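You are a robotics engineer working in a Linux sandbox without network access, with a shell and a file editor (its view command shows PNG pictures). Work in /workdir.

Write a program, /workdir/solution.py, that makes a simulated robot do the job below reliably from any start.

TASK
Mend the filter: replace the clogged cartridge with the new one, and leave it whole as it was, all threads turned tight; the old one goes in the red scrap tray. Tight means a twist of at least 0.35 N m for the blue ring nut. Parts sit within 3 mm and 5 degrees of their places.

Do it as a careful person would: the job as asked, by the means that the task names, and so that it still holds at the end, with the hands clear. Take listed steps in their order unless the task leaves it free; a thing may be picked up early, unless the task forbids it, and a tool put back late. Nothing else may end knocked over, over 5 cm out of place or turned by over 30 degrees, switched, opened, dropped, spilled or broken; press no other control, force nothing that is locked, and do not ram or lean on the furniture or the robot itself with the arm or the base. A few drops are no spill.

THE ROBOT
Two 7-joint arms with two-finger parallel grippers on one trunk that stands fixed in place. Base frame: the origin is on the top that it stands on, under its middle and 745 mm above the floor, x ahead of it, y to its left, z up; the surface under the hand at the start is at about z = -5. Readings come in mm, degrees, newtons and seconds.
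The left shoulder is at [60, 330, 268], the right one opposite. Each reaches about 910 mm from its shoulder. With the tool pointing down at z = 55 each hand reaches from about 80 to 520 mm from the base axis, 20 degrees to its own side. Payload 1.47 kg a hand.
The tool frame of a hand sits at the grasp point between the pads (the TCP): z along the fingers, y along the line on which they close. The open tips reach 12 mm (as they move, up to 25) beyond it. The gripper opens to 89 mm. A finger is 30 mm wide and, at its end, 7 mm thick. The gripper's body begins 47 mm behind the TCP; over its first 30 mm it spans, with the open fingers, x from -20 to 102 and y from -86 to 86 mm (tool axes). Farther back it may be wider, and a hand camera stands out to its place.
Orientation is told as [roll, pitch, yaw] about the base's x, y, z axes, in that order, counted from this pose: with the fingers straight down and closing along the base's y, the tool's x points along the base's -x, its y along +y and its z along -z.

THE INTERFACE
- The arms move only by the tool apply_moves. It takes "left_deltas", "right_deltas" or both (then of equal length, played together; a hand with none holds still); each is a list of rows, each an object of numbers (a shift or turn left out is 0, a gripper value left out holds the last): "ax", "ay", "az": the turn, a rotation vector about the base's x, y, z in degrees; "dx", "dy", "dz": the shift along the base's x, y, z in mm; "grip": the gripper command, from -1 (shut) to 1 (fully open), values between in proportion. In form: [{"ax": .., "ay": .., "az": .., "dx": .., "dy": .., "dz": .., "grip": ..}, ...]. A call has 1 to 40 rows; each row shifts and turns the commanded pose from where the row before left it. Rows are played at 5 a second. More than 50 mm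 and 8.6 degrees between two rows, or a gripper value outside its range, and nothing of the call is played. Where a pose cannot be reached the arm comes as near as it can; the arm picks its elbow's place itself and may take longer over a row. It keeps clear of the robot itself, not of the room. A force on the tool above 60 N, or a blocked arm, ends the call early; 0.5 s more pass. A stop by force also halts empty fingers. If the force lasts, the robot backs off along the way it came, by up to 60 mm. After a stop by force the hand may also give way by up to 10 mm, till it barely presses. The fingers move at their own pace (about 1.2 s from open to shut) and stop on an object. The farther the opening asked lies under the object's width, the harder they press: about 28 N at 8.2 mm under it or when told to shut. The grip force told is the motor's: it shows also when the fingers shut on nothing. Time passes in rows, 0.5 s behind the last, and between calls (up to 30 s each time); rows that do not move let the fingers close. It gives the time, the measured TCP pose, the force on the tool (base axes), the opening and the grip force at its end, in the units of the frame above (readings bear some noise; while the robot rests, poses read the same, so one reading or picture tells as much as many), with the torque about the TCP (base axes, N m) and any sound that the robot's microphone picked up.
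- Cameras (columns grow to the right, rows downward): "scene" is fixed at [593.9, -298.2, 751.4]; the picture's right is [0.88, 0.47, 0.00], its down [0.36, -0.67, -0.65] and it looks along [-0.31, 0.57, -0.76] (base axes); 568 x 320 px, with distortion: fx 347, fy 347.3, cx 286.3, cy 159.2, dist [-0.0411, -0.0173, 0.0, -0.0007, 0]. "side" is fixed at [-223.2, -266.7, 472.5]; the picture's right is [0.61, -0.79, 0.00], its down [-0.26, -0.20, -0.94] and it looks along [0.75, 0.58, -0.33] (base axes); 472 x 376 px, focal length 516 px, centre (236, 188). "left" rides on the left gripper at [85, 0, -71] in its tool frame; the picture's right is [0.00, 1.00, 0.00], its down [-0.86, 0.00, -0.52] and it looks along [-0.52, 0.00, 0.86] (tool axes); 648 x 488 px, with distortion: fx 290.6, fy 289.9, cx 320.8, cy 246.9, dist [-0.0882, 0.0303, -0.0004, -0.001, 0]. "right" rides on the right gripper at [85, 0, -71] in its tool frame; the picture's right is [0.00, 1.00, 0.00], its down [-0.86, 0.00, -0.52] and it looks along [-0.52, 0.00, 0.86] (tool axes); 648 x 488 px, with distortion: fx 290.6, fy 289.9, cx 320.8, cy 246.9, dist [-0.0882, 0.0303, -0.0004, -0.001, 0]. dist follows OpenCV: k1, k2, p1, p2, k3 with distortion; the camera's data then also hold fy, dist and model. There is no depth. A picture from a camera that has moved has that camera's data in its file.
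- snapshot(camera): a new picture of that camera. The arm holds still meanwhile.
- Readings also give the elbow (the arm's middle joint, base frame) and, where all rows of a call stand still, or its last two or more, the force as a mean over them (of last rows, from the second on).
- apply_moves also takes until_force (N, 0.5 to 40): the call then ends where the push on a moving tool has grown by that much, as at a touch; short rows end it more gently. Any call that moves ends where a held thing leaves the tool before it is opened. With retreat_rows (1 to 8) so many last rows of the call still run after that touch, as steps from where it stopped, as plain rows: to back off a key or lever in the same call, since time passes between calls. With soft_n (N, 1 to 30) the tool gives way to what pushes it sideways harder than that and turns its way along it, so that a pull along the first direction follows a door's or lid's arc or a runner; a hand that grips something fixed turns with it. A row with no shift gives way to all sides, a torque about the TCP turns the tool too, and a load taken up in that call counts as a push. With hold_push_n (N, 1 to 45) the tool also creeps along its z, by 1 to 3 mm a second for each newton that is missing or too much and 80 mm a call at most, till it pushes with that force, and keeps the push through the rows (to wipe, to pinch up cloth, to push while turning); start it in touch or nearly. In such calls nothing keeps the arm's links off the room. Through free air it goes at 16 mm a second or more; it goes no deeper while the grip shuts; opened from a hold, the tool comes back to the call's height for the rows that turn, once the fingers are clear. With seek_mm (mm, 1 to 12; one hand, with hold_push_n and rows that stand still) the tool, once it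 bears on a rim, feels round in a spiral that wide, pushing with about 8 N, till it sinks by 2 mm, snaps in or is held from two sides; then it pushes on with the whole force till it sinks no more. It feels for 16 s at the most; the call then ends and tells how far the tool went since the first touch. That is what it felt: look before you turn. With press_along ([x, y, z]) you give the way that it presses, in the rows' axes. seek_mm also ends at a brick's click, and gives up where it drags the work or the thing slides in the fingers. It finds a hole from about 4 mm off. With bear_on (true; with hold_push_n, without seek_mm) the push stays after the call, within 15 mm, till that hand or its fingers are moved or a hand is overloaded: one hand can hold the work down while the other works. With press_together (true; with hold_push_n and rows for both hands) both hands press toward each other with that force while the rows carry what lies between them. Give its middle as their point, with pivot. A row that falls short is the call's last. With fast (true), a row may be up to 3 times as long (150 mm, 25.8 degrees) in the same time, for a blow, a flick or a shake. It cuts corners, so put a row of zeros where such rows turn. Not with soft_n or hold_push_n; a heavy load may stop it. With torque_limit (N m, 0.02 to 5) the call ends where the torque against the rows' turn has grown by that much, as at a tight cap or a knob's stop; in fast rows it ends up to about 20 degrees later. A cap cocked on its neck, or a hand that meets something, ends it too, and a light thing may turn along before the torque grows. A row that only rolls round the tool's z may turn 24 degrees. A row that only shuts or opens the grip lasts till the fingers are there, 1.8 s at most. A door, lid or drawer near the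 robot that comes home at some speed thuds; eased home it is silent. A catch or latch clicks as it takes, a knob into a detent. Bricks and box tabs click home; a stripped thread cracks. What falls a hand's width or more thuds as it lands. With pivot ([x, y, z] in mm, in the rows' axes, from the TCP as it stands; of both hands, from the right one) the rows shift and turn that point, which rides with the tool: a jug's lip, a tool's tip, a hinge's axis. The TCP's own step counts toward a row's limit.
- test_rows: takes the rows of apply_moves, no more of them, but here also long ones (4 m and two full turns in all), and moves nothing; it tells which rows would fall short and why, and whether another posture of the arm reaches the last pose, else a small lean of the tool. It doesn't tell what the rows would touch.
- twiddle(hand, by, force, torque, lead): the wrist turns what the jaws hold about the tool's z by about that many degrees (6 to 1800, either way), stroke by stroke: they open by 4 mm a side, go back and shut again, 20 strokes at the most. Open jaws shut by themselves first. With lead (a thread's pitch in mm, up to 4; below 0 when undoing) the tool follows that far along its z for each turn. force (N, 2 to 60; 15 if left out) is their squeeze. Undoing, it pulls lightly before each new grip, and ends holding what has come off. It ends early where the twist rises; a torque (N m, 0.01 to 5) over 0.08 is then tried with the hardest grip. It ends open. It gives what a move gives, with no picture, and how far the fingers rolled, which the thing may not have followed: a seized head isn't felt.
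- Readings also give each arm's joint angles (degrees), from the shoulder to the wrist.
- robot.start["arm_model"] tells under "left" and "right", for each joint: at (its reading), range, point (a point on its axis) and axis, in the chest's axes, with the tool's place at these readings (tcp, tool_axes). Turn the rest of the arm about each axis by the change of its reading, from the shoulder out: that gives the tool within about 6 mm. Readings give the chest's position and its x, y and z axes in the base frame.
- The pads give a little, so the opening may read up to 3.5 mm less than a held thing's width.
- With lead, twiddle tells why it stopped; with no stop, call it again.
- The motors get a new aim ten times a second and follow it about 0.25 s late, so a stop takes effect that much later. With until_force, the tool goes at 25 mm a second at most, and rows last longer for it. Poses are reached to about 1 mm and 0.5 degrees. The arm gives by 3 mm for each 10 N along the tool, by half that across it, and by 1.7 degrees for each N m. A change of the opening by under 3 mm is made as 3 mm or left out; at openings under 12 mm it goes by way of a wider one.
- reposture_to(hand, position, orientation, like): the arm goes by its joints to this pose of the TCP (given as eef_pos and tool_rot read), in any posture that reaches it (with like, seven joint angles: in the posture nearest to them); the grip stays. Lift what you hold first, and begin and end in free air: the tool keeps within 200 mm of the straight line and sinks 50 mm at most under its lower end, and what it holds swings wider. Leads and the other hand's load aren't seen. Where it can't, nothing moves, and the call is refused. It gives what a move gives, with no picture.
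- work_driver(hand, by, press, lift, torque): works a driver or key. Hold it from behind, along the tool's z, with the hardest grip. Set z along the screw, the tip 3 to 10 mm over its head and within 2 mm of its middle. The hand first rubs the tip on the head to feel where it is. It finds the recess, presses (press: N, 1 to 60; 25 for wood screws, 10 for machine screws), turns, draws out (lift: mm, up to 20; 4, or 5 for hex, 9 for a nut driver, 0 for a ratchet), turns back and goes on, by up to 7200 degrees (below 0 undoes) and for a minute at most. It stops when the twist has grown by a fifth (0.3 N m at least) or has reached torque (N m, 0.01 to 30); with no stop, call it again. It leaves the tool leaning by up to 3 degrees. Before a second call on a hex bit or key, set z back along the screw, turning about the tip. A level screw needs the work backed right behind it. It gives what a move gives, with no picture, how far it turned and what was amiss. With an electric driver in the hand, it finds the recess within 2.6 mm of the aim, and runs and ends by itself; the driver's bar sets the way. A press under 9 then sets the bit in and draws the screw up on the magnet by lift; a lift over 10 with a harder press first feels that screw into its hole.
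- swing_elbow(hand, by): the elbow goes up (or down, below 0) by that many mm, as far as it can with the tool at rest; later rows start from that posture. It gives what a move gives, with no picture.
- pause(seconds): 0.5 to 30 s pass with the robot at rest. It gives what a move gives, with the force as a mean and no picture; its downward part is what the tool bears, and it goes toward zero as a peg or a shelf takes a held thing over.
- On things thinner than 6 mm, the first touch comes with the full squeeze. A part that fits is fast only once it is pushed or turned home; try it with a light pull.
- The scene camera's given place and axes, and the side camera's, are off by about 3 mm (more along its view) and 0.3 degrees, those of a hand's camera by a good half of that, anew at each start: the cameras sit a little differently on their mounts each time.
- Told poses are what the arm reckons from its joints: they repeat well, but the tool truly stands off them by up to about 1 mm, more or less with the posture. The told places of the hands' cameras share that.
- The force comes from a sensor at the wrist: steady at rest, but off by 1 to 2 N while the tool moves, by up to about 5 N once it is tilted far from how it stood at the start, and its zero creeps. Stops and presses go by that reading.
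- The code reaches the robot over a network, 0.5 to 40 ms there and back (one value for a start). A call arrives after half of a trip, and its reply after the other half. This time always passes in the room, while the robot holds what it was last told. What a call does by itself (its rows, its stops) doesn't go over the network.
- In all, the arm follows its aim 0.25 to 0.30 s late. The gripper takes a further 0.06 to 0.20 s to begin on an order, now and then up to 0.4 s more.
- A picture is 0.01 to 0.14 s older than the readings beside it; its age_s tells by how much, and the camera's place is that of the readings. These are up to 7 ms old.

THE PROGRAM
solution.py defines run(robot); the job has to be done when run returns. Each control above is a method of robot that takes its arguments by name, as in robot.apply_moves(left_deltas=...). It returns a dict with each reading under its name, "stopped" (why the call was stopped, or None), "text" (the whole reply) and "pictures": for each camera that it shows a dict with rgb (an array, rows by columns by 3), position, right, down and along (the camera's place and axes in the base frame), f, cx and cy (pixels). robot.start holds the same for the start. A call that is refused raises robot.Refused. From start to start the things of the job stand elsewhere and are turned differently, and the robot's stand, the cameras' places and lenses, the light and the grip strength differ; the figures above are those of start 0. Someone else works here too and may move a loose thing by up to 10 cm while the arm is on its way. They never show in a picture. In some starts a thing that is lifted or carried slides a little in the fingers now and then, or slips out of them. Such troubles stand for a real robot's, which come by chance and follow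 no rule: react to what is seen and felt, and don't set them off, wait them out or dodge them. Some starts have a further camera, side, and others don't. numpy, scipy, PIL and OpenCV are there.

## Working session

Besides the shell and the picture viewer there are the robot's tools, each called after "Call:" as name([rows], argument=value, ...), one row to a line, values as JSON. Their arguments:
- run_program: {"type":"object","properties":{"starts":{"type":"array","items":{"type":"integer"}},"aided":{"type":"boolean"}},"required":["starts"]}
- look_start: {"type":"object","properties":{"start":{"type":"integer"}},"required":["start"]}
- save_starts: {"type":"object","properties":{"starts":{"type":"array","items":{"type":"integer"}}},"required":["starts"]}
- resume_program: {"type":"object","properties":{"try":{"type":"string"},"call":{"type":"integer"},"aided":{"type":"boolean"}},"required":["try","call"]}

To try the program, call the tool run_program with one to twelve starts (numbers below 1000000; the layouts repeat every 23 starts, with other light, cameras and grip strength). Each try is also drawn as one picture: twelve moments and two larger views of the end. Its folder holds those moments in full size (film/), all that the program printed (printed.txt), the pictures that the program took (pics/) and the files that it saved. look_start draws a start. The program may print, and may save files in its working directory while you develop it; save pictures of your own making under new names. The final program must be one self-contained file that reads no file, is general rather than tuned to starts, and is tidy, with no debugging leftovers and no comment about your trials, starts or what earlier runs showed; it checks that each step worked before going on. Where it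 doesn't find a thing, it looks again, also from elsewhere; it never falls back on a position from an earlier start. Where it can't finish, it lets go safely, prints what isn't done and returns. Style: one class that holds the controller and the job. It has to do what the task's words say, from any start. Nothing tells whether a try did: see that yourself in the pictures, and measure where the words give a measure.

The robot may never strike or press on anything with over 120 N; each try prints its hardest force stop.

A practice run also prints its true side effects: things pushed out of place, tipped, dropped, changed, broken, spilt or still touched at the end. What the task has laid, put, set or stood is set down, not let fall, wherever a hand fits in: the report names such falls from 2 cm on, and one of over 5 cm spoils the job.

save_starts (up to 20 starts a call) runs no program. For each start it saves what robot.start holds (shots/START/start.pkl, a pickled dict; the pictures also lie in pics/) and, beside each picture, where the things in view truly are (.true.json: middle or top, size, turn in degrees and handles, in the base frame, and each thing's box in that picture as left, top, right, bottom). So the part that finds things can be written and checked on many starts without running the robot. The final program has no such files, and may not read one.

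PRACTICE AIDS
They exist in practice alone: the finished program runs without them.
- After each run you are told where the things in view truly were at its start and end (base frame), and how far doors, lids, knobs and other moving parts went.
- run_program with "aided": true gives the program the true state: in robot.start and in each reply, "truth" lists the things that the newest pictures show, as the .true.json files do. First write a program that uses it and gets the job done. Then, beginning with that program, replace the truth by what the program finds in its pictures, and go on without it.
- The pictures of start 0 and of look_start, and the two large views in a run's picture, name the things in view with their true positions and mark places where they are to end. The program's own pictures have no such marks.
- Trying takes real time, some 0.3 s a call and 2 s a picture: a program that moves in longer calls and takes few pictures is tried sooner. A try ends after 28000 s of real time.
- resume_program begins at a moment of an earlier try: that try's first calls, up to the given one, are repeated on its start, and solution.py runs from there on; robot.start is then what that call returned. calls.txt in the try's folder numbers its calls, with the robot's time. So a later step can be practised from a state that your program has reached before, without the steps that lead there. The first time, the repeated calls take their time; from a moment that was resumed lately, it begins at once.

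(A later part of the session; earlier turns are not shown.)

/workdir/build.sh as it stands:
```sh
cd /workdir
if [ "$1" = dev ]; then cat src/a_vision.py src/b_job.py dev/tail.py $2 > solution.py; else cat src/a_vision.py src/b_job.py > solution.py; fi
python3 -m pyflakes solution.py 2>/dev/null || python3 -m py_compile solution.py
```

```bash
cd /workdir && sed -n '481,$p' src/b_job.py
```

```text
    # ---- Taking and putting

    def grips_on(self, pile, pose):
        """Ways to grip a pile, as (awkwardness, pose of the hand, width).

        The fingers close across the pile's axis. The hand tilts toward the top of a pile that has fallen
        over, so that it can stand it up by tilting the other way.
        """
        whole, top, bottom = self.pile_with(pile[0]), PARTS[pile[0]], PARTS[pile[-1]]
        fallen = pose.axis[2] < 0.7
        wrists = (HANDOVER_WRIST,) if self.helper == "in" else WRISTS
        if abs(pose.axis[2]) < 0.99:
            wrists = wrapped(bearing_of(pose.axis) - yaw_for(pose.origin, 0) + np.array([0, 180]))
        for wrist in wrists:
            yaw = yaw_for(pose.origin, wrist)
            lean = lean_of(turn_of([0, 0, -yaw]).apply(pose.axis))
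            ideal = lean - np.sign(lean) * fallen * (42 if abs(lean) < 150 else bottom.side + 35)
            tilts = (np.clip(ideal, -35, 55), 0, 18, -18, 35, -35) if pile == whole or lean else (0,)
            for tilt, roll in product(tilts, (0, 15, -15) if fallen else (0,)):
                turn = Rotation.from_rotvec(roll * pose.axis, degrees=True) * turn_of([0, tilt, yaw])
                angles = (turn_of([0, 0, -yaw]) * turn).as_euler("xyz", degrees=True).round(6) + yaw * UP
                places = [(bottom.waist * self.size, bottom.girth * self.size)] * int(fallen)
                if not fallen or pile[-1] in CARTRIDGES:
                    places.append((top.tips * self.size + pad_depth(lean - tilt), top.width * self.size))
                for rank, (height, width) in enumerate(places):
                    pad = pose.origin + height * pose.axis
                    pad[2] = max(pad[2], self.table + 2 + pad_depth(tilt) + abs(turn.apply([0, width / 2 + 14, 0])[2]))
                    hand = np.array([*(pad + turn.apply(UP) * (tip_length(width) - PAD)), *angles])
                    tips = pad + turn.apply(list(product((-12, 12), (-width / 2 - 14, width / 2 + 14), [-PAD])))
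                    room = min(self.clearance(hand, whole), room_from(self.solids(whole), tips) + 3, 30)
                    misses = sum(2 if np.abs(hand - miss).max() < 12 else apart(hand, miss) < 15 for miss in self.misses)
                    yield (6 * misses - min(room, 3), round(abs(tilt - ideal)), abs(roll), rank, -(room // 8)), hand, width

    def grasp(self, pile):
        """Grip a pile, or only its top part if the filter or the right hand holds the rest."""
        pose = self.locate(pile)
        if NECK in pile or self.helper == "in":
            pile = pile[:1]
        for _, hand, width in sorted(self.grips_on(pile, pose), key=lambda way: way[0])[:60]:
            if self.within_reach(hand):
                break
        else:
            raise RuntimeError(f"the {pile[0]} is out of reach")
        self.misses.append(hand)
        self.square = pose.axis[2] == 1 and not hand[3:5].any()
        gap = width + (18 if self.square else 12)
        self.travel(hand[:3], hand[5], hand[2] + 45, gap=gap)
        roomy = self.square and self.clearance(hand, self.pile_with(pile[0])) > 15
        self.move(hand[:3] + 45 * UP if roomy else None, hand[3:], step=15)
        self.ease(hand[:3] + (self.aim[:3] - self.read("eef_pos")) * LEVEL + 4 * UP)
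        self.move(hand[:3] + (self.aim[:3] - self.read("eef_pos")) * LEVEL, step=4, until_force=5)
        if abs(self.grip(0) - width) > (3 if self.square else 0.3 * width):
            self.grip(gap)
            raise RuntimeError(f"the fingers missed the {pile[0]}")
        self.misses.pop()
        origin, axis = turn_of(self.read("tool_rot")).inv().apply([pose.origin - self.read("eef_pos"), pose.axis]) * [1, 0, 1]
        self.hold = Pose(origin, unit(axis), self.size)
        self.lade(pile)

    def take(self, pile):
        """Pick a pile up; from the filter, its top part."""
        self.grasp(pile)
        if NECK not in pile or not self.square:
            if not self.lift(20, step=5, settle=False, until_force=8):
                self.bear_down(0)
                self.release()
                raise RuntimeError(f"the {pile[0]} is caught on something")
        elif pile[0] == NUT:
            self.unscrew()
        else:
            self.lift_off()

    def lift_off(self):
        """Lift the load off the filter, and see which other parts come with it."""
        pile = self.load + self.pile_with(NECK)
        self.lift(16, step=4, until_force=12)
        self.lift(max(56 - self.rise_of(self.held_pose()), 1), step=8)
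        view, lift = self.look(at_load=True), self.rise_of(self.held_pose()) / self.size
        self.lade(max((pile[:count] for count in range(len(self.load), len(pile))), key=lambda lifted: search(
            shape_of(pile, lifted, lift), [self.places[NECK]], [view], 3)[0]))

    def release(self):
        self.unload()
        self.grip(self.read("finger_gap") + 20)
        self.lift(45, step=15, settle=False)

    def placing(self, point, yaw):
        """The (room, pose) of the hand that rests the load on a point: upright if it can tilt so far, or else on its side."""
        lean, slender = lean_of(self.hold.axis), self.load[-1] in CARTRIDGES
        tilt = np.clip(-lean, -47 if slender else -35, 60)
        if abs(lean + tilt) > (5 if slender else 45):
            tilt = np.clip(min(PARTS[self.load[-1]].side, 120) * np.sign(lean) - lean, -35, 60)
        origin, axis = turn_of([0, tilt, yaw]).apply([self.hold.origin, self.hold.axis])
        position = resting(self.load, point, axis, self.size).origin - origin
        room = min(self.clearance([*position, 0, each, yaw]) for each in ([tilt] if abs(lean + tilt) < 45 else [tilt, -35, 55]))
        return room, np.array([*position, 0, tilt, yaw])

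    def lower_into(self, hand):
        """Bring the hand from above into this pose, by touch, and let go."""
        self.move(hand[:3] + 25 * UP if self.square else None, hand[3:], step=15, settle=False)
        if not self.square:
            self.ease(hand[:3] + 25 * UP, settle=False)
        if self.lift(-40, step=2.5, until_force=4):
            raise RuntimeError(f"nothing bears the {self.load[0]}")
        if self.read("eef_pos")[2] > hand[2] + 18:
            raise RuntimeError(f"something is in the way of the {self.load[0]}")
        self.release()

    def set_down(self, point):
        self.recheck_hold()
        ways = [self.placing(point, yaw_for(point, wrist)) for wrist in WRISTS]
        hand = next((hand for _, hand in best_first((min(room, 24) // 8, hand) for room, hand in ways) if self.within_reach(hand)), None)
        if hand is None:
            raise RuntimeError(f"the place for the {self.load[0]} is out of reach")
        self.travel(hand[:3], hand[5])
        self.lower_into(hand)

    def right_up(self):
        """Turn up a load that had fallen over where it lay, if there is room for that, or else in the open."""
        spot = self.aim[:3] * LEVEL + self.table * UP
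        room, hand = self.placing(spot, self.aim[5])
        useful = abs(hand[4] - self.aim[4]) > 45
        if not (useful and room > 3 and room_from(self.solids() + self.low_things(), spot) > 20 and self.within_reach(hand)):
            return self.park()
        self.lift(hand[2] + 25 - self.aim[2], step=15, settle=False)
        self.lower_into(hand)

    def park(self):
        """Put the load on a bare place of the table: near the filter, or in the open if the hand has to tilt."""
        near = self.places[NECK].origin - (0 if self.square else 200) * self.rear
        spot = self.free_spot(self.overview, near)
        lookouts = self.lookouts()
        for _ in LOOKOUTS:
            if spot is None:
                self.overview = next(lookouts)
                spot = self.free_spot(self.overview, near)
            if spot is not None:
                self.travel(spot, yaw_for(spot, WRISTS[0]))
                planned, spot = spot, self.free_spot(self.look(), spot, hidden=1)
                if spot is not None and apart(spot, planned) < 10:
                    return self.set_down(spot)
        raise RuntimeError("there is no room on the table")

    def check_scrap(self):
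        """See that the old cartridge stands or lies on the floor of the scrap tray."""
        try:
            self.locate((OLD,))
        except RuntimeError:
            if (OLD,) not in self.astray:
                raise
            self.recover((OLD,))
        foot = foot_of((OLD,), self.places[OLD])
        self.tray = self.find_tray(self.look())
        self.scrapped = bool(apart(foot, self.tray) < 52 and foot[2] < self.table + TRAY_FLOOR + 10)
        return self.scrapped

    def scrap(self):
        """Stand the old cartridge in the middle of the scrap tray."""
        for _ in range(3):
            planned = self.tray
            self.tray = self.find_tray(*self.views_of(planned, WRISTS[:1], self.safe_height() + 30))
            if apart(self.tray, planned) < 15:
                break
        self.set_down(self.tray * LEVEL + (self.table + TRAY_FLOOR) * UP)
        self.check_scrap()

    # ---- The right hand

    def move_helper(self, position, angles):
        shift = np.array(position) - self.read("eef_pos", "right")
        turn = (turn_of(angles) * turn_of(self.read("tool_rot", "right")).inv()).as_rotvec(degrees=True)
        if not self.play([row(shift / 8, turn / 8)] * 8 + [{}], "right"):
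            self.check_load()
            raise RuntimeError(f"the right arm was {self.reading['stopped']}")

    def rest_helper(self):
        self.reposture("right", [260, -420, 420], [0, 0, 30], [-25, -30, 0, 130, 0, 80, 125])

    def send_helper(self, station):
        """Bring the right hand to rest or to a station, by way of the one near the handover."""
        poses = {name: (place, [0, 90, bearing - 180]) for name, (place, bearing) in STATIONS.items()}
        if self.helper == station:
            return
        if self.helper == "rest":
            self.reposture("right", *poses["near"], [36, -47, 11, 165, 138, 41, -137])
        self.helper = "near"
        self.move_helper(*poses["near"])
        if station == "rest":
            self.rest_helper()
        else:
            self.move_helper(*poses[station])
        self.helper = station

    def helper_holds(self):
        return abs(self.read("finger_gap", "right") - PARTS[OLD].girth * self.size) < 5

    def dismiss_helper(self):
        """Open the right hand and send it to rest; what it should still hold has slipped out."""
        dropped = tuple(name for name in SHAPES if name in self.places and name not in self.on_table())
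        if dropped:
            self.lose(dropped, self.read("eef_pos", "right"))
        self.grip(OPEN, "right")
        self.send_helper("rest")

    def hand_over(self):
        """Give the old cartridge to the right hand, and pull off what sticks on it."""
        yaw = yaw_for(HANDOVER, HANDOVER_WRIST)
        self.travel(HANDOVER, yaw, HANDOVER[2])
        self.recheck_hold()
        self.steer(HANDOVER, yaw)
        self.send_helper("in")
        self.grip(0, "right")
        if not self.helper_holds():
            raise RuntimeError("the right hand missed the old cartridge")
        pile = self.load
        if abs(self.read("finger_gap") - PARTS[pile[0]].width * self.size) > 3:
            return self.release()
        self.unload()
        self.lade(pile[:1])
        self.lift(75, step=5)

    def take_from_helper(self):
        """Take the top part of what the right hand holds."""
        self.travel(self.aim[:3], self.aim[5], HANDOVER[2] + 80)
        self.travel(HANDOVER, yaw_for(HANDOVER, 90), HANDOVER[2] + 80)
        self.send_helper("in")
        for pile in list(self.astray):
            self.find_on(pile, OLD)
        self.grasp(self.pile_with(OLD))
        if self.load != (OLD,):
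            self.lift(75, step=5)

    # ---- Work on the filter

    def regrip_nut(self, wrist, rise):
        """Let go of the nut, wind the wrist to about this angle, and grip the nut as if it stood at this rise."""
        width = PARTS[NUT].width * self.size
        height = self.places[NECK].origin[2] + rise + PARTS[NUT].tips * self.size + tip_length(width)
        centre = self.read("eef_pos") * LEVEL + height * UP
        self.grip(width + 14)
        self.roll(30 * round((wrist - self.wrist()) / 30), settle=False)
        self.move(self.aim[:3] + (centre - self.read("eef_pos")) * [0.7, 0.7, 1], step=5, settle=False)
        if abs(self.grip(0) - width) > 3:
            self.grip(OPEN)
            raise RuntimeError("the fingers missed the ring nut")

    def unscrew(self):
        """Turn the gripped nut until it lifts off its thread. Pressing on it keeps the filter from turning."""
        rise = self.rise_of(self.held_pose())
        self.unload()
        self.tight = False
        self.bear_down(20)
        self.roll(45, turn=3, torque_limit=1.5)
        self.bear_down(0)
        for _ in range(10):
            self.regrip_nut(-135, rise + 0.7)
            self.roll(270)
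            rise += 1.5 * (rise < 5.5)
            if rise > 5.5:
                height = self.read("eef_pos")[2]
                if self.lift(8, step=1.5, until_force=5) and self.force()[2] > -4 and self.read("eef_pos")[2] > height + 5:
                    self.lade((NUT,))
                    self.lift(45, step=10, settle=False)
                    return
                self.lift(height - self.aim[2])
        raise RuntimeError("the ring nut does not come off")

    def pull_tight(self):
        """Turn the nut on in small steps, and return the highest twist that it bore.

        The hand presses harder and harder, so that the filter stays put, unless the pads begin to slide.
        """
        self.bear_down(15)
        height, twists, firm, borne = self.read("eef_pos")[2], [], 0, 0.0
        while len(twists) < 22 and firm < 14 and borne < 2 * TIGHT and self.wrist() > -160:
            slack = len(twists) >= 3 and max(twists[-3:]) < 0.15
            sunk = height - self.read("eef_pos")[2]
            if sunk > 10 or slack and len(twists) >= 6 and max(twists[-6:]) < 0.15:
                break
            self.bear_down(max(15 + firm - 3 * sunk, 8), -5 if slack else -1.5)
            readings = [self.reading] + [self.robot.pause(seconds=0.5) for _ in range(2)]
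            twists.append(np.median([reading["left_torque"][2] for reading in readings]))
            firm += twists[-1] > 0.2
            borne = max(borne, sum(twists[-2:]) / 2)
        self.bear_down(0)
        return borne

    def tighten(self):
        """Run the gripped nut down its thread, and pull it tight with a good margin."""
        rise = self.rise_of(self.held_pose())
        self.unload()
        limit, strokes, borne = 0.22, 0, 0.0
        while strokes < 11 and limit < 0.6 and borne < 0.8 * TIGHT:
            self.regrip_nut(135, max(rise - 1.2 * strokes, 0))
            self.bear_down(6)
            if self.move(self.aim[:3] - 1.2 * UP, self.aim[3:] - 210 * UP, turn=8 if limit < 0.3 else 4, torque_limit=limit):
                strokes += 1
            else:
                limit, borne = limit + 0.05, self.pull_tight()
        self.tight = borne > TIGHT * max(1.4 - 0.15 * self.pulls, 1.1)
        self.pulls += 1
        self.grip(OPEN)
        self.lift(60, step=15, settle=False)
        if not self.tight:
            raise RuntimeError(f"the ring nut bore no more than {borne:.2f} N m")

    def press_home(self):
        """Push the gripped part down, with up to 50 N, until it bears on its seat; then let go of it."""
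        rise, step = self.rise_of(self.held_pose()), 4
        while self.force()[2] < 47:
            self.move(self.aim[:3] - step * UP + 0.5 * self.force() * LEVEL, step=4)
            before, rise, push = rise, self.rise_of(self.held_pose()), self.force()[2]
            if rise < -12:
                raise RuntimeError(f"nothing bears the {self.load[0]}")
            if before - rise < 0.25 * step and rise < 1.5 and push > 10:
                break
            step = min(max(rise + 2, 4), (52 - push) / STIFFNESS, 15 if before - rise > 0.6 * step else 5)
        self.bear_down(0)
        self.release()

    def stir(self):
        """Bear lightly on the load and move it in a small circle, so that it slips into an opening close by."""
        ring = circle(3, -4, 2.2)[0]
        path = np.vstack([0 * UP, -4 * UP, ring, ring[0], -4 * UP])
        through = self.play([row(shift) for shift in np.diff(path, axis=0)])
        self.aim = np.array([*(self.aim[:3] + path[-1]), *self.aim[3:]]) if through else self.measured()
        self.check_load()

    def fit(self):
        """Put the load on the filter: feel for the opening, then press or screw it home."""
        name, below = self.load[-1], self.pile_with(NECK)
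        expected = self.places[below[0]]
        score, seen = search(top_shape(below), [expected], self.views_of(expected.origin, WRISTS[:1]), 6)
        if score < SEEN[below[0]] or apart(seen.origin, expected.origin) > 2:
            self.locate(below)
        self.recheck_hold()
        seat, yaw, lever = self.places[NECK].origin, self.aim[5], SHAPES[name][0].low * self.size
        mouth, inside = PARTS[name].mouth * self.size, PARTS[name].inside * self.size
        self.travel(seat, yaw)
        error = self.steer(seat + (mouth + 14) * UP, yaw, lever)
        for probe in PROBES:
            point = seat + turn_of([0, 0, yaw]).apply([*probe, 0])
            for rise in (9, 6):
                error = self.steer(point - error + (mouth + rise) * UP, yaw, lever)
            self.lift(-mouth - 8, step=2, until_force=3.5)
            if self.rise_of(self.held_pose()) > inside - 2 and name not in CARTRIDGES:
                self.stir()
                self.lift(-self.rise_of(self.held_pose()) - 2, step=2, until_force=3.5)
            if self.rise_of(self.held_pose()) < inside:
                return self.tighten() if name == NUT else self.press_home()
        self.lift_off()
        self.park()
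        raise RuntimeError(f"the {name} does not go on the filter")

    # ---- The job

    def prepare(self):
        """Put the right arm aside and bring the left one into its working posture."""
        self.move_helper(self.read("eef_pos", "right") * LEVEL + 420 * UP, self.read("tool_rot", "right"))
        self.rest_helper()
        self.straighten()

    def deliver(self):
        """Bring the load where it belongs now."""
        if not self.square:
            self.right_up()
        elif self.load == (OLD,):
            self.scrap()
        elif OLD in self.load:
            self.hand_over()
        elif self.scrapped and not self.astray and self.ready_for(self.load[-1]):
            self.fit()
        else:
            self.park()

    def assemble(self):
        """See how the last part sits on the filter, and go on from there."""
        mounted = self.pile_with(NECK)
        self.locate(mounted)
        name = next((name for name in ASSEMBLY if not self.sits(name)), NUT)
        if self.sits(name) and self.tight:
            self.done = self.check_scrap()
        elif self.sits(name):
            self.grasp(mounted)
            self.tighten()
        elif not self.ready_for(name):
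            self.take(mounted)
        elif name != NUT and self.sits(name, PARTS[name].inside * self.size):
            self.grasp(mounted)
            self.press_home()
        else:
            self.take(self.pile_with(name))

    def advance(self):
        """Do the next step of the job, as things stand."""
        fallen = [name for name, pose in self.places.items() if pose.axis[2] < 1 and name != OLD]
        if self.tray is None:
            self.prepare()
            self.survey()
        elif self.helper_holds() and OLD in self.places and not self.load:
            self.take_from_helper()
        elif self.helper_holds() and OLD in self.places:
            self.send_helper("aside")
            self.park()
        elif self.helper != "rest":
            self.dismiss_helper()
        elif self.load:
            self.deliver()
        elif self.astray:
            self.recover(next(iter(self.astray)))
        elif fallen or not self.scrapped:
            self.take(self.pile_with(fallen[0] if fallen else OLD))
        else:
            self.assemble()

    def give_up(self):
        """Set down what the hands hold, draw back, and tell what is not done."""
        with suppress(RuntimeError, self.robot.Refused):
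            if self.load and self.helper != "in":
                self.park()
        for hand in ("left", "right"):
            with suppress(self.robot.Refused):
                if self.read("grasp_force", hand) > 10 and self.read("finger_gap", hand) > 3:
                    self.play([row(-12 * UP)] * 40, hand, until_force=4)
                    self.grip(OPEN, hand)
                self.play([row(max(0, 300 - self.read("eef_pos", hand)[2]) / 15 * UP)] * 15, hand)
        undone = [f"the {name} is not seated" for name in ASSEMBLY if NECK not in self.places or not self.sits(name)]
        undone += ["the ring nut is not tight"] * (not self.tight)
        undone += ["the clogged cartridge is not in the scrap tray"] * (not self.scrapped)
        print("Not done:", "; ".join(undone) or "the last check")

    def mend(self):
        setbacks = 0
        for _ in range(MAX_STEPS):
            try:
                if not self.load and self.read("grasp_force") > 10:
                    self.grip(self.read("finger_gap") + 20)
                self.advance()
                if self.done:
                    self.lift(120)
                    print("The filter is mended.")
                    return
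            except (RuntimeError, self.robot.Refused) as trouble:
                print("Setback:", trouble)
                setbacks += 1
                if setbacks > MAX_SETBACKS:
                    break
        self.give_up()


def run(robot):
    FilterMender(robot).mend()
```

```bash
cd /workdir && ./build.sh && ls runs | tail -8 && cat dev/L.sh dev/ev.sh dev/x3.py dev/tail.py && bash dev/L.sh 022_start24 55 115
```

```text
021_start29
021_start33
022_start24
022_start26
022_start27
022_start28
022_start30
022_start33
L () 
{ 
    awk -v a=$2 -v b=$3 '/^#/{n=substr($1,2)+0} n>=a&&n<=b' runs/$1/log.txt | sed -E 's/stopped in row [0-9]+ \((left|right) hand\): the/STOP/; s/ on the tool changed by as much.*//; s/, /,/g; s/  +/ /g' | cut -c1-${4:-165}
}
L "$@"
# ev.sh RUN [regex] [n] [skip]: compact events
grep -h -E "${2:-INJECT|PRINT|recovered|EXC|Error}" /workdir/runs/$1/log.txt | sed -E "s/array//g; s/clogged cartridge/old/g; s/new cartridge/new/g; s/seal disc/seal/g; s/ring nut/nut/g; s/PRINT Setback:/!/; s/Not done.*/ND/; s/[(),'*]//g; s/([0-9]{2,})\.[0-9]*/\1/g; s/  +/ /g; s/\[ /[/g; s/ out of the fingers//" | uniq -c | sed -E 's/^ +1 //; s/^ +//' | tail -n +${4:-1} | head -${3:-40} | cut -c1-130

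# drop injection: open the gripper in the middle of chosen carries
import random
class Dropper(Dev):
    plan = None
    def move(s, position=None, angles=None, **k):
        if s.plan is None:
            s.rnd = random.Random(str(s.robot.start['left_eef_pos']) + SALT); s.plan = s.rnd.random(); s.drops = {}
        far = position is not None and apart(np.array(position), s.aim[:3]) > 60
        if far and s.load and not k.get('until_force') and s.drops.get(s.load, 0) < PER and s.rnd.random() < PROB.get(s.load[-1], 0):
            s.drops[s.load] = s.drops.get(s.load, 0) + 1
            goal = np.concatenate([position, s.aim[3:] if angles is None else angles])
            rows = rows_between(s.aim, goal, 30, 8); n = s.rnd.randrange(len(rows))
            rows = rows[:n + 3]; rows[n]['grip'] = grip_order(s.read('finger_gap') + 10)
            log('  * INJECT', s.load)
            s.play(rows + [{}] * 3); s.grip(0); s.aim = s.measured(); s.check_load()
        return super().move(position, angles, **k)
Dev = Dropper
SALT, PER, PROB = 'b', 1, {NUT: .3, DOME: .3, SEAL: .3, OLD: .4, NEW: .6}
QUIET = True


# ================= dev only =================
import pickle, sys, traceback
np.set_printoptions(precision=2, suppress=True, linewidth=250)
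LOG = open('log.txt', 'w')
def log(*a): print(*[round(float(x), 2) if isinstance(x, (float, np.floating)) else x for x in a], file=LOG, flush=True)
TN = {NUT: 'blue ring nut', DOME: 'white filter dome', SEAL: 'black seal disc', OLD: 'clogged cartridge', NEW: 'new cartridge', NECK: 'limescale filter', 'tray': 'red scrap tray', 'spares': 'spares tray', 'leaf': 'limescale filter leaflet'}
def callers():
    return '/'.join(f.name for f in traceback.extract_stack() if hasattr(FilterMender, f.name) and f.name not in ('mend', 'advance', 'play', 'move', 'look', 'note', '__call__', '__init__'))
class Tap:
    def __init__(s, robot): s.r = robot; s.start = robot.start; s.Refused = robot.Refused; s.n = 0; s.shots = []; s.T = {}; s.job = None
    def __getattr__(s, name):
        def call(**kw):
            s.n += 1
            r = getattr(s.r, name)(**kw)
            if name == 'snapshot':
                c = kw['camera']; q = dict(r['pictures'][c]); q['rgb'] = cv2.imencode('.jpg', q['rgb'][..., ::-1], [cv2.IMWRITE_JPEG_QUALITY, 97, cv2.IMWRITE_JPEG_SAMPLING_FACTOR, cv2.IMWRITE_JPEG_SAMPLING_FACTOR_444])[1]
                j = s.job
                s.shots.append(dict(tag=callers(), n=s.n, cam=c, pic=q, truth=r.get('truth'), read={k: v for k, v in j.reading.items() if k.startswith(('left', 'right', 'time'))},
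                                    mount=j.mount, size=j.size, table=j.table, load=j.load, hold=j.hold and tuple(j.hold), places={k: tuple(v) for k, v in j.places.items()}, astray=dict(j.astray)))
                for t in r.get('truth') or []:
                    if t['name'] in TN.values():
                        d = [int(x) for x in (*t['centre'][:2], *t['foot_top_z'], t['yaw'], t['tilt'])]
                        if s.T.get(t['name']) != d: log('      true', t['name'], d)
                        s.T[t['name']] = d
            elif name == 'test_rows':
                if 'short' in r['text']: log(f'#{s.n}', callers(), r['text'][:150])
            else:
                h = 'right' if 'right_deltas' in kw or kw.get('hand') == 'right' else 'left'
                extra = [l[:110] for l in r['text'].split('\n') if l and not l.startswith(('left_', 'right_', 'chest', 'time')) and 'joints allow' not in l]
                log(f'#{s.n}', callers(), h[0], 't%.0f' % r['time'], r[h + '_eef_pos'], r[h + '_tool_rot'], 'F', [round(x, 1) for x in r.get(h + '_mean force', r[h + '_wrist_force'])], 'T', r[h + '_torque'][2], 'gap', r[h + '_finger_gap'], 'j357 %.0f %.0f %.0f' % tuple(r[h + '_joint angles'][2::2]), *extra)
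            return r
        return call
_measure, _make_out, _refine = measure, make_out, refine
def measure(shape, pose, views, rises, reach):
    r = _measure(shape, pose, views, rises, reach)
    if len(rises) > 1: log('   measure', r[0], r[1].origin, r[1].axis if r[1].axis[2] < 1 else '', 'moved', r[1].origin - pose.origin)
    return r
def make_out(pile, guesses, views):
    r = _make_out(pile, guesses, views)
    log('   make_out', pile, *[(round(float(a), 2), waist_of(pile, p).round(), p.axis) for a, p in best_first(r)[:5:2]]); return r
def refine(shape, pose, views, *a, **k):
    p, m = _refine(shape, pose, views, *a, **k)
    if len(views) > 2: log('   refine', p.origin, p.size, m, np.array([likeness(shape, p, remount(v, m))[0] for v in views]))
    return p, m
_print = print
def print(*a, **k):
    if 'file' in k: return _print(*a, **k)
    log('  * PRINT', *a)
    if (not QUIET or a[0] != 'Setback:') and a not in SAID: _print(*[str(x)[:90] for x in a])
    SAID.append(a)
    if SAID.count(a) > 7: raise SystemError('repeated')
SAID = []
QUIET = False
class Dev(FilterMender):
    def advance(s):
        log('== load', s.load, 'mounted', NECK in s.places and [(n[:4], round(float(s.rise_of(s.places[n])), 1)) for n in s.pile_with(NECK)[:-1]], 'astray', list(s.astray)); return super().advance()
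    def recheck_hold(s):
        h = s.hold; super().recheck_hold(); log('  * hold', s.hold.origin - h.origin, s.hold.axis)
    def feel_height(s):
        t = s.table; super().feel_height(); log('  * feel', t, s.table)
    def release(s):
        p = s.held_pose(); log('  * release', s.load, p.origin, p.axis, 'sag', p.origin[2] - resting(s.load, s.table * UP, p.axis, s.size).origin[2]); super().release()
    def press_home(s):
        log('  * press', s.load, s.rise_of(s.held_pose())); super().press_home()
    def tighten(s):
        log('  * tighten', s.rise_of(s.held_pose())); super().tighten()
    def pull_tight(s):
        b = super().pull_tight(); log('  * borne', b); return b
    def straighten(s):
        log('  * straighten', s.read('joint angles')); super().straighten()
    def recover(s, pile):
        super().recover(pile); p = s.places[pile[-1]]; log('  * recovered', s.pile_with(pile[-1]), waist_of(pile, p), p.axis, 'true', s.robot.T.get(TN[pile[-1]]))
def run(robot):
    tap = Tap(robot); tap.job = Dev(tap)
    try: tap.job.mend()
    except Exception as e: log(traceback.format_exc()); print('EXC', repr(e))
    finally: pickle.dump(tap.shots, open('shots.pkl', 'wb'))
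#55 take/unscrew/roll l t101 [342.0,209.1,144.5] [0.0,0.0,-38.1] F [-4.5,4.2,6.9] T -0.04 gap 56.5 j357 39 25 145
#56 take/unscrew/regrip_nut/grip l t102 [342.0,209.1,144.4] [0.0,0.0,-37.9] F [-0.0,0.3,0.0] T -0.01 gap 68.4 j357 39 25 145
#57 take/unscrew/regrip_nut/roll l t106 [342.2,208.3,142.8] [0.0,-0.1,51.6] F [0.2,0.0,-0.2] T -0.01 gap 68.4 j357 -11 -6 -100
#58 take/unscrew/regrip_nut l t106 [342.1,209.4,145.0] [0.0,-0.1,51.5] F [0.1,0.2,0.0] T 0.0 gap 68.4 j357 -11 -6 -100
#59 take/unscrew/regrip_nut/grip l t108 [342.6,209.0,145.3] [-0.1,-0.1,51.5] F [0.4,-0.1,0.2] T 0.0 gap 56.5 j357 -11 -6 -100
#60 take/unscrew/roll l t111 [343.1,208.9,146.3] [0.0,-0.3,-38.1] F [-0.1,-0.3,4.1] T -0.01 gap 56.5 j357 39 25 145
#61 take/unscrew/lift l t113 [342.0,209.0,152.0] [0.0,-0.2,-38.5] F [-0.1,0.2,-0.4] T -0.01 gap 56.5 j357 38 25 145
#62 take/unscrew/lift l t115 [341.7,209.2,197.9] [0.0,0.2,-38.5] F [-0.2,0.5,-0.3] T -0.01 gap 56.5 j357 35 22 145
== load ('ring nut',) mounted [('dome',0.0),('seal',0.0),('clog',0.0)] astray []
#63 deliver/park/travel/lift l t116 [342.0,209.3,215.6] [0.1,0.2,-38.5] F [0.1,0.1,-0.4] T -0.01 gap 56.5 j357 34 22 145
 * INJECT ('ring nut',)
#64 deliver/park/travel l t118 [336.4,228.4,215.5] [0.1,0.1,-69.8] F [-0.2,0.2,-0.0] T 0.0 gap 66.2 j357 25 17 115
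#65 deliver/park/travel/grip l t120 [336.4,228.4,215.4] [0.1,0.1,-69.8] F [-0.1,0.1,-0.1] T 0.0 gap 0.0 j357 25 17 115
 * PRINT Setback: the ring nut slipped out of the fingers
#66 grip l t121 [336.4,228.4,215.4] [0.1,0.1,-69.8] F [-0.1,0.1,-0.0] T 0.0 gap 20.2 j357 25 17 115
== load () mounted [('dome',0.0),('seal',0.0),('clog',0.0)] astray [('ring nut',)]
#67 recover/recover/find_on/views_of/travel l t123 [342.9,208.6,231.4] [0.0,-0.2,-113.4] F [-0.1,0.2,0.1] T 0.0 gap 88.9 j357 19 12 79
 true white filter dome [342,210,127,161,-141,0]
 true blue ring nut [342,209,120,142,-111,0]
 true clogged cartridge [342,209,35,151,-141,0]
 true limescale filter [342,209,-1,123,-141,0]
#69 recover/recover/find_on/views_of/roll l t126 [343.1,208.6,230.9] [-0.2,0.1,66.5] F [-0.1,0.0,-0.2] T -0.01 gap 88.9 j357 -14 -8 -83
#70 recover/recover/find_on/views_of/travel l t127 [343.2,208.5,231.0] [-0.2,0.0,66.8] F [-0.1,0.2,0.1] T -0.01 gap 88.9 j357 -13 -8 -83
 measure 0.53 [342.2 208.73 128.46] moved [-0.27 0.42 5.25]
 * recovered ('ring nut','dome','seal disc','clogged cartridge','filter') [342.2 208.73 130.02] [0. 0. 1.] true [342,209,120,142,-111,0]
== load () mounted [('ring',5.3),('dome',0.0),('seal',0.0),('clog',0.0)] astray []
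#72 take/grasp/locate/views_of/roll l t129 [342.9,208.5,231.0] [-0.1,-0.2,-113.1] F [0.0,0.1,0.1] T -0.01 gap 88.9 j357 19 12 79
#73 take/grasp/locate/views_of/travel l t130 [342.2,209.0,208.4] [-0.1,-0.2,-113.4] F [0.1,0.1,-0.2] T 0.0 gap 88.9 j357 20 12 79
#75 take/grasp/locate/views_of/roll l t132 [342.0,208.7,208.3] [-0.3,0.0,66.7] F [-0.1,0.2,0.5] T 0.0 gap 88.9 j357 -13 -8 -83
#76 take/grasp/locate/views_of/travel l t134 [342.2,208.7,208.4] [-0.3,0.0,67.0] F [-0.1,0.2,0.1] T 0.0 gap 88.9 j357 -13 -8 -83
 measure 0.52 [342.2 208.8 128.92] moved [-0. 0.07 0.46]
#79 take/grasp/travel l t135 [342.0,208.7,196.3] [-0.3,0.0,66.5] F [0.0,0.1,0.0] T 0.0 gap 72.7 j357 -13 -8 -83
#80 take/grasp l t136 [342.3,208.5,189.3] [-0.3,0.0,66.5] F [0.1,0.2,0.1] T 0.0 gap 72.7 j357 -13 -8 -83
#81 take/grasp/ease l t139 [342.4,209.4,149.3] [-0.3,-0.1,66.5] F [0.1,0.2,0.2] T 0.0 gap 72.7 j357 -14 -8 -84
#82 take/grasp l t140 [342.4,209.3,144.9] [-0.3,-0.1,66.5] F [-0.1,0.1,0.0] T 0.01 gap 72.7 j357 -14 -8 -84
#83 take/grasp/grip l t142 [342.4,209.3,145.0] [-0.2,-0.1,66.5] F [-0.1,0.1,0.2] T 0.0 gap 56.5 j357 -14 -8 -84
#84 take/unscrew/bear_down l t143 [342.4,209.3,144.9] [-0.4,-0.1,66.5] F [-3.0,3.3,19.7] T -0.01 gap 56.5 j357 -14 -8 -84
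#85 take/unscrew/roll l t148 [342.0,208.8,139.7] [-0.5,0.2,110.3] F [1.4,0.8,7.5] T -0.7 gap 56.2 j357 -6 -4 -44
#86 take/unscrew/bear_down l t149 [342.0,208.8,139.7] [-0.5,0.1,110.4] F [3.2,-0.7,-0.1] T -0.66 gap 56.2 j357 -6 -4 -43
#87 take/unscrew/regrip_nut/grip l t151 [340.8,209.8,138.6] [-0.2,-0.3,111.9] F [1.2,0.0,-0.3] T -0.01 gap 68.8 j357 -5 -4 -42
#88 take/unscrew/regrip_nut/roll l t152 [340.8,210.1,138.5] [0.0,-0.1,21.3] F [0.0,0.6,-0.2] T 0.0 gap 68.8 j357 -24 -14 -124
#89 take/unscrew/regrip_nut l t154 [342.2,209.2,146.0] [0.0,-0.1,21.7] F [-0.3,0.3,-0.2] T -0.01 gap 68.8 j357 -23 -14 -124
#90 take/unscrew/regrip_nut/grip l t156 [341.7,210.3,146.6] [0.1,-0.2,21.8] F [-1.1,3.9,1.3] T -0.06 gap 55.4 j357 -23 -14 -124
#91 take/unscrew/roll l t159 [341.9,208.8,146.5] [0.2,0.0,-68.2] F [-1.1,0.3,-2.3] T 0.0 gap 56.5 j357 26 16 122
#92 take/unscrew/lift l t161 [341.5,209.0,153.8] [0.1,0.0,-68.2] F [-0.1,0.4,-0.4] T -0.01 gap 56.5 j357 26 16 122
#93 take/unscrew/lift l t163 [341.0,208.9,198.7] [0.1,0.0,-68.2] F [-0.2,0.6,-0.2] T 0.0 gap 56.5 j357 24 15 122
== load ('ring nut',) mounted [('dome',0.0),('seal',0.0),('clog',0.0)] astray []
#94 deliver/park/travel/lift l t164 [341.4,208.5,213.7] [0.1,0.0,-68.2] F [-0.1,0.4,-0.2] T 0.0 gap 56.5 j357 23 14 122
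#95 deliver/park/travel l t170 [304.2,349.0,213.4] [-0.3,-0.3,94.4] F [-0.4,0.6,-0.2] T 0.0 gap 56.2 j357 -30 -26 -65
 true white filter dome [342,210,127,161,87,0]
 true blue ring nut [304,348,192,215,-78,0]
 true clogged cartridge [340,210,35,150,85,0]
 true limescale filter [339,210,-1,123,87,0]
 * hold [0. 0. 3.5] [ 0. -0. 1.]
#99 deliver/park/set_down/travel l t172 [304.9,349.1,211.8] [0.1,-0.1,34.4] F [-0.3,0.5,-0.3] T 0.0 gap 56.2 j357 -40 -35 -114
#100 deliver/park/set_down/lower_into l t175 [304.6,349.1,46.5] [0.1,-0.1,34.4] F [-0.3,0.6,-0.2] T 0.01 gap 56.2 j357 -70 -61 -109
#101 deliver/park/set_down/lower_into/lift l t178 [305.1,349.1,21.4] [0.0,0.0,34.4] F [-0.5,0.5,0.8] T -0.01 gap 56.2 j357 -80 -66 -106 STOP force
 * release ('ring nut',) [304.63 348.78 8.82] [0. 0. 1.] sag -0.48
#102 deliver/park/set_down/lower_into/release/release/grip l t180 [305.1,349.1,21.3] [0.0,0.0,34.4] F [-0.5,0.4,0.3] T 0.0 gap 76.0 j357 -80 -66 -106
#103 deliver/park/set_down/lower_into/release/release/lift l t181 [305.1,349.0,66.3] [-0.1,-0.3,34.4] F [-0.1,0.3,0.0] T -0.02 gap 76.3 j357 -65 -57 -110
== load () mounted [('dome',0.0),('seal',0.0),('clog',0.0)] astray []
#104 take/grasp/locate/views_of/travel/lift l t183 [304.4,348.4,196.3] [-0.2,-0.3,34.4] F [-0.4,0.1,-0.4] T 0.0 gap 76.3 j357 -41 -37 -114
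#105 take/grasp/locate/views_of/travel l t189 [343.0,208.3,203.8] [-0.2,-0.1,-113.2] F [-0.3,0.3,-0.0] T 0.01 gap 88.9 j357 10 6 85
 true black seal disc [341,210,123,142,85,0]
 true blue ring nut [304,349,-1,21,-138,0]
#107 take/grasp/locate/views_of/roll l t191 [342.5,208.5,203.5] [-0.2,-0.2,66.7] F [-0.3,0.5,0.0] T 0.0 gap 88.9 j357 -24 -15 -77
#108 take/grasp/locate/views_of/travel l t193 [342.5,208.5,203.5] [-0.2,-0.2,66.7] F [-0.2,0.4,-0.2] T 0.0 gap 88.9 j357 -23 -15 -77
 measure 0.69 [341.96 209.57 123. ] moved [-0.51 1.19 -0.21]
#111 take/grasp/travel l t194 [342.3,209.9,205.5] [-0.2,-0.2,66.7] F [-0.3,0.4,-0.2] T -0.01 gap 50.8 j357 -23 -15 -77
#112 take/grasp l t195 [342.2,209.9,205.4] [-0.2,-0.2,66.7] F [-0.3,0.4,-0.2] T -0.01 gap 50.8 j357 -23 -15 -77
#113 take/grasp/ease l t198 [342.3,208.8,165.2] [-0.1,-0.2,66.7] F [-0.2,0.4,-0.1] T 0.0 gap 50.8 j357 -25 -16 -77
#114 take/grasp l t199 [341.4,210.3,160.8] [-0.1,-0.2,66.7] F [-0.5,0.3,-0.1] T -0.01 gap 50.8 j357 -25 -16 -77
#115 take/grasp/grip l t200 [341.4,210.2,160.9] [-0.1,-0.2,66.7] F [-0.4,0.2,0.0] T -0.01 gap 33.8 j357 -25 -16 -77
```

```bash
cd /workdir && bash dev/ev.sh 022_start27 'INJECT|PRINT|recovered|make_out|measure|true clog' 200 | awk '/INJECT old/{f=1} f' | head -70
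```

```text
INJECT old
! the old slipped
true old [424 259 -13 71 -65 111]
measure 0.23 [380 69 207] moved [1.73 0.67 92]
recovered old filter [380 69 170] [0. 0. 1.] true [424 259 -13 71 -65 111]
measure 0.0 [373 61 224] moved [-7.33 -8.34 17 ]
measure 0.0 [325 128 216] moved [3.32 10 9.28]
! the old is not where it was
measure 0.16 [380 69 205] moved [1.37 1.08 90 ]
make_out old 0.02 [405 90 25] [-0.54 -0.84 0.06] 0.0 [338 114 37] [0.89 0.36 -0.29] 0.0 [403 91 34] [-0.5 -0.86 -0.04]
make_out old 0.22 [319 237 57] [0.09 0.16 0.98] 0.11 [326 242 24] [0.33 0.94 0.1 ] 0.07 [318 227 47] [-0.39 -0.88 0.27]
make_out old 0.15 [204 91 55] [0.83 0.53 -0.18] 0.06 [224 89 45] [0.54 0.78 0.32] 0.0 [252 119 64] [0.16 0.27 0.95]
make_out old 0.02 [353 75 124] [0.87 0.15 0.47] 0.0 [413 91 120] [0.77 -0.6 0.23] 0.0 [403 86 140] [0.79 -0.58 0.17]
make_out old 0.17 [273 141 73] [0.37 0.31 0.87] 0.16 [276 142 48] [-0.58 -0.81 0.01] 0.15 [273 146 50] [-0.68 -0.73 0.01]
recovered old [318 236 57] [0.09 0.16 0.98] true [424 259 -13 71 -65 111]
measure 0.19 [324 236 90] [0.11 0.19 0.98] moved [2.16 -5.93 -3. ]
! the fingers missed the old
measure 0.19 [326 234 90] [0.15 0.25 0.96] moved [2.76 -2.51 -0.65]
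! the fingers missed the old
measure 0.18 [326 232 88] [0.14 0.33 0.94] moved [-0.04 -1.64 -2.09]
! the fingers missed the old
measure 0.15 [325 231 91] [0.13 0.29 0.95] moved [-1.33 -0.82 2.89]
! the fingers missed the old
measure 0.17 [323 235 91] [0.13 0.31 0.94] moved [-1.82 3.51 -0.12]
! the fingers missed the old
measure 0.15 [323 235 91] [0.14 0.32 0.94] moved [-0.05 0.61 0.65]
! the fingers missed the old
measure 0.11 [322 236 91] [0.16 0.32 0.93] moved [-0.98 0.74 -0.01]
! the fingers missed the old
measure 0.15 [326 233 87] [0.14 0.35 0.93] moved [3.41 -2.68 -3.68]
! the fingers missed the old
measure 0.16 [323 235 92] [0.14 0.34 0.93] moved [-2.14 1.99 4.86]
! the fingers missed the old
measure 0.08 [324 235 94] [0.18 0.36 0.92] moved [0.5 0.01 1.64]
measure 0.02 [346 301 71] [0.14 0.3 0.94] moved [1.29 13 -21 ]
! the old is not where it was
make_out old 0.23 [330 229 59] [-0.12 0.21 0.97] 0.22 [330 227 54] [-0.16 0.19 0.97] 0.08 [329 259 18] [0.38 0.65 0.65]
make_out old 0.13 [203 93 57] [0.87 0.45 -0.21] 0.03 [231 97 39] [0.44 0.64 0.62] 0.0 [255 119 65] [0.12 0.27 0.95]
make_out old 0.04 [360 89 149] [-1. 0.02 0.02] 0.01 [354 77 124] [0.86 0.11 0.5 ] 0.0 [369 111 134] [-0.88 0.42 0.23]
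make_out old 0.17 [265 149 30] [-0.52 -0.8 0.31] 0.14 [272 147 46] [-0.62 -0.78 0.04] 0.05 [268 152 39] [0. 0. 1.]
recovered old [330 228 58 ] [-0.12 0.21 0.97] true [424 259 -13 71 -65 111]
measure 0.21 [324 237 95] [-0.13 0.21 0.97] moved [-0.89 0.69 0.87]
! the fingers missed the old
measure 0.19 [324 234 90] [-0.15 0.22 0.96] moved [-0.03 -2.48 -5.13]
! the fingers missed the old
measure 0.21 [325 234 91 ] [-0.14 0.23 0.96] moved [0.42 -0.44 0.4 ]
! the fingers missed the old
measure 0.19 [325 233 91] [-0.14 0.2 0.97] moved [-0.21 -1.17 0.08]
! the fingers missed the old
measure 0.21 [325 233 91] [-0.13 0.2 0.97] moved [0.55 0.16 0.35]
! the fingers missed the old
measure 0.2 [324 233 91] [-0.15 0.21 0.97] moved [-0.99 0.44 -0.5 ]
! the fingers missed the old
measure 0.2 [324 233 91] [-0.14 0.22 0.97] moved [0.08 0.14 0.02]
! the fingers missed the old
measure 0.2 [324 233 90] [-0.15 0.23 0.96] moved [0.07 -0.1 -0.38]
! the fingers missed the old
measure 0.22 [324 234 90] [-0.16 0.23 0.96] moved [-0.22 0.59 -0.34]
! the fingers missed the old
measure 0.2 [323 234 89] [-0.17 0.23 0.96] moved [-0.99 -0.16 -0.61]
! the fingers missed the old
measure 0.22 [324 235 93] [-0.17 0.23 0.96] moved [0.98 1.51 3.89]
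! the fingers missed the old
measure 0.21 [323 235 96 ] [-0.15 0.19 0.97] moved [-1.07 0.11 2.47]
! the fingers missed the old
measure 0.21 [324 234 91] [-0.15 0.19 0.97] moved [1.52 -1.1 -4.48]
! the fingers missed the old
PRINT ND
```

```bash
cd /workdir && bash dev/ev.sh 022_start30 'INJECT|PRINT|recovered|make_out|measure|true spares' 300 | awk '/INJECT seal/{f=1} f' | head -50 | cut -c1-100
```

```text
INJECT seal
! the seal slipped
measure 0.05 [338 129 393] moved [-0.79 -2.12 3.66]
measure 0.32 [340 131 389] moved [1.32 -0.27 -0.13]
measure 0.61 [473 378 86] moved [-0.73 -0.48 -0.02]
measure 0.06 [355 203 116 ] moved [-2.28 1.71 -1.69]
make_out seal 0.04 [380 269 21] [0.48 -0.53 -0.7 ] 0.03 [380 269 20] [0.42 -0.54 -0.73] 0.0 [380 278
make_out seal 0.0 [559 480 62] [-0.14 -0.91 -0.39] 0.0 [545 460 30] [-0.29 -0.37 -0.89] 0.0 [559 483
make_out seal 0.07 [179 -336 17] [0.14 -0.48 -0.86] 0.0 [229 -314 19] [-0.67 0.09 -0.74] 0.0 [237 -3
make_out seal 0.03 [386 167 173] [-0.12 -0.09 -0.99] 0.0 [393 168 170] [0.65 -0.06 -0.76] 0.0 [393 1
make_out seal 0.04 [694 277 18] [0.1 -0.09 -0.99] 0.03 [645 270 46] [0.81 0.01 -0.59] 0.0 [684 238 1
make_out seal 0.16 [189 113 12] [-0.18 -0.07 -0.98] 0.14 [215 160 27] [-0.9 -0.21 -0.39] 0.14 [202 1
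make_out seal 0.25 [233 94 4.] [0.13 -0.51 -0.85] 0.23 [233 96 7.] [-0.11 -0.37 -0.92] 0.11 [233 97 
make_out seal 0.15 [289 202 3.] [-0.37 0.5 -0.78] 0.0 [309 162 42] [-0.27 0.72 -0.64] 0.0 [317 180 1
make_out seal 0.15 [389 267 2.] [-0.54 -0.23 -0.81] 0.14 [402 234 18] [-0.04 -0.55 -0.83] 0.06 [387 
recovered seal [232 98 17] [-0.43 -0.35 -0.83] true [-329 1220 -744 -726 95 0]
measure 0.18 [236 100 14] [-0.49 -0.32 -0.81] moved [2.45 1.43 -4.28]
! something is in the way of the left hand
measure 0.19 [235 100 15 ] [-0.48 -0.33 -0.81] moved [-0.5 -0.28 0.62]
! the fingers missed the seal
true spares tray [194 100 -4 12 -155 0]
measure 0.18 [240 87 19] [-0.45 -0.35 -0.82] moved [4.72 -12 4.38]
! something is in the way of the left hand
true spares tray [193 100 -4 12 -155 0]
measure 0.19 [243 87 12] [-0.44 -0.3 -0.85] moved [2.97 -0.35 -7.45]
! the fingers missed the seal
true spares tray [181 112 -4 12 -150 0]
measure 0.19 [230 101 17] [-0.43 -0.32 -0.84] moved [-12 14 5.09]
! the fingers missed the seal
true spares tray [184 115 -4 12 -154 0]
measure 0.17 [233 103 14] [-0.46 -0.34 -0.82] moved [2.62 1.34 -2.68]
! something is in the way of the left hand
measure 0.19 [231 102 16] [-0.43 -0.33 -0.84] moved [-1.34 -0.45 2.31]
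! something is in the way of the left hand
true spares tray [177 116 -4 12 -154 0]
measure 0.18 [224 103 17] [-0.43 -0.3 -0.85] moved [-7.15 0.61 0.34]
! something is in the way of the left hand
measure 0.19 [224 103 17] [-0.41 -0.29 -0.87] moved [-0.2 0.04 0.13]
! something is in the way of the left hand
measure 0.19 [226 104 12] [-0.43 -0.28 -0.86] moved [1.88 0.54 -5.19]
! something is in the way of the left hand
measure 0.16 [223 103 21] [-0.5 -0.27 -0.83] moved [-2.43 -0.86 9.25]
! something is in the way of the left hand
measure 0.15 [226 103 16] [-0.55 -0.28 -0.78] moved [2.85 0.7 -4.66]
! the fingers missed the seal
true spares tray [176 134 -4 12 -156 0]
measure 0.17 [223 119 18] [-0.49 -0.22 -0.84] moved [-2.9 15 1.32]
! something is in the way of the left hand
measure 0.16 [225 120 16] [-0.53 -0.25 -0.81] moved [1.23 0.61 -1.93]
! the fingers missed the seal
```

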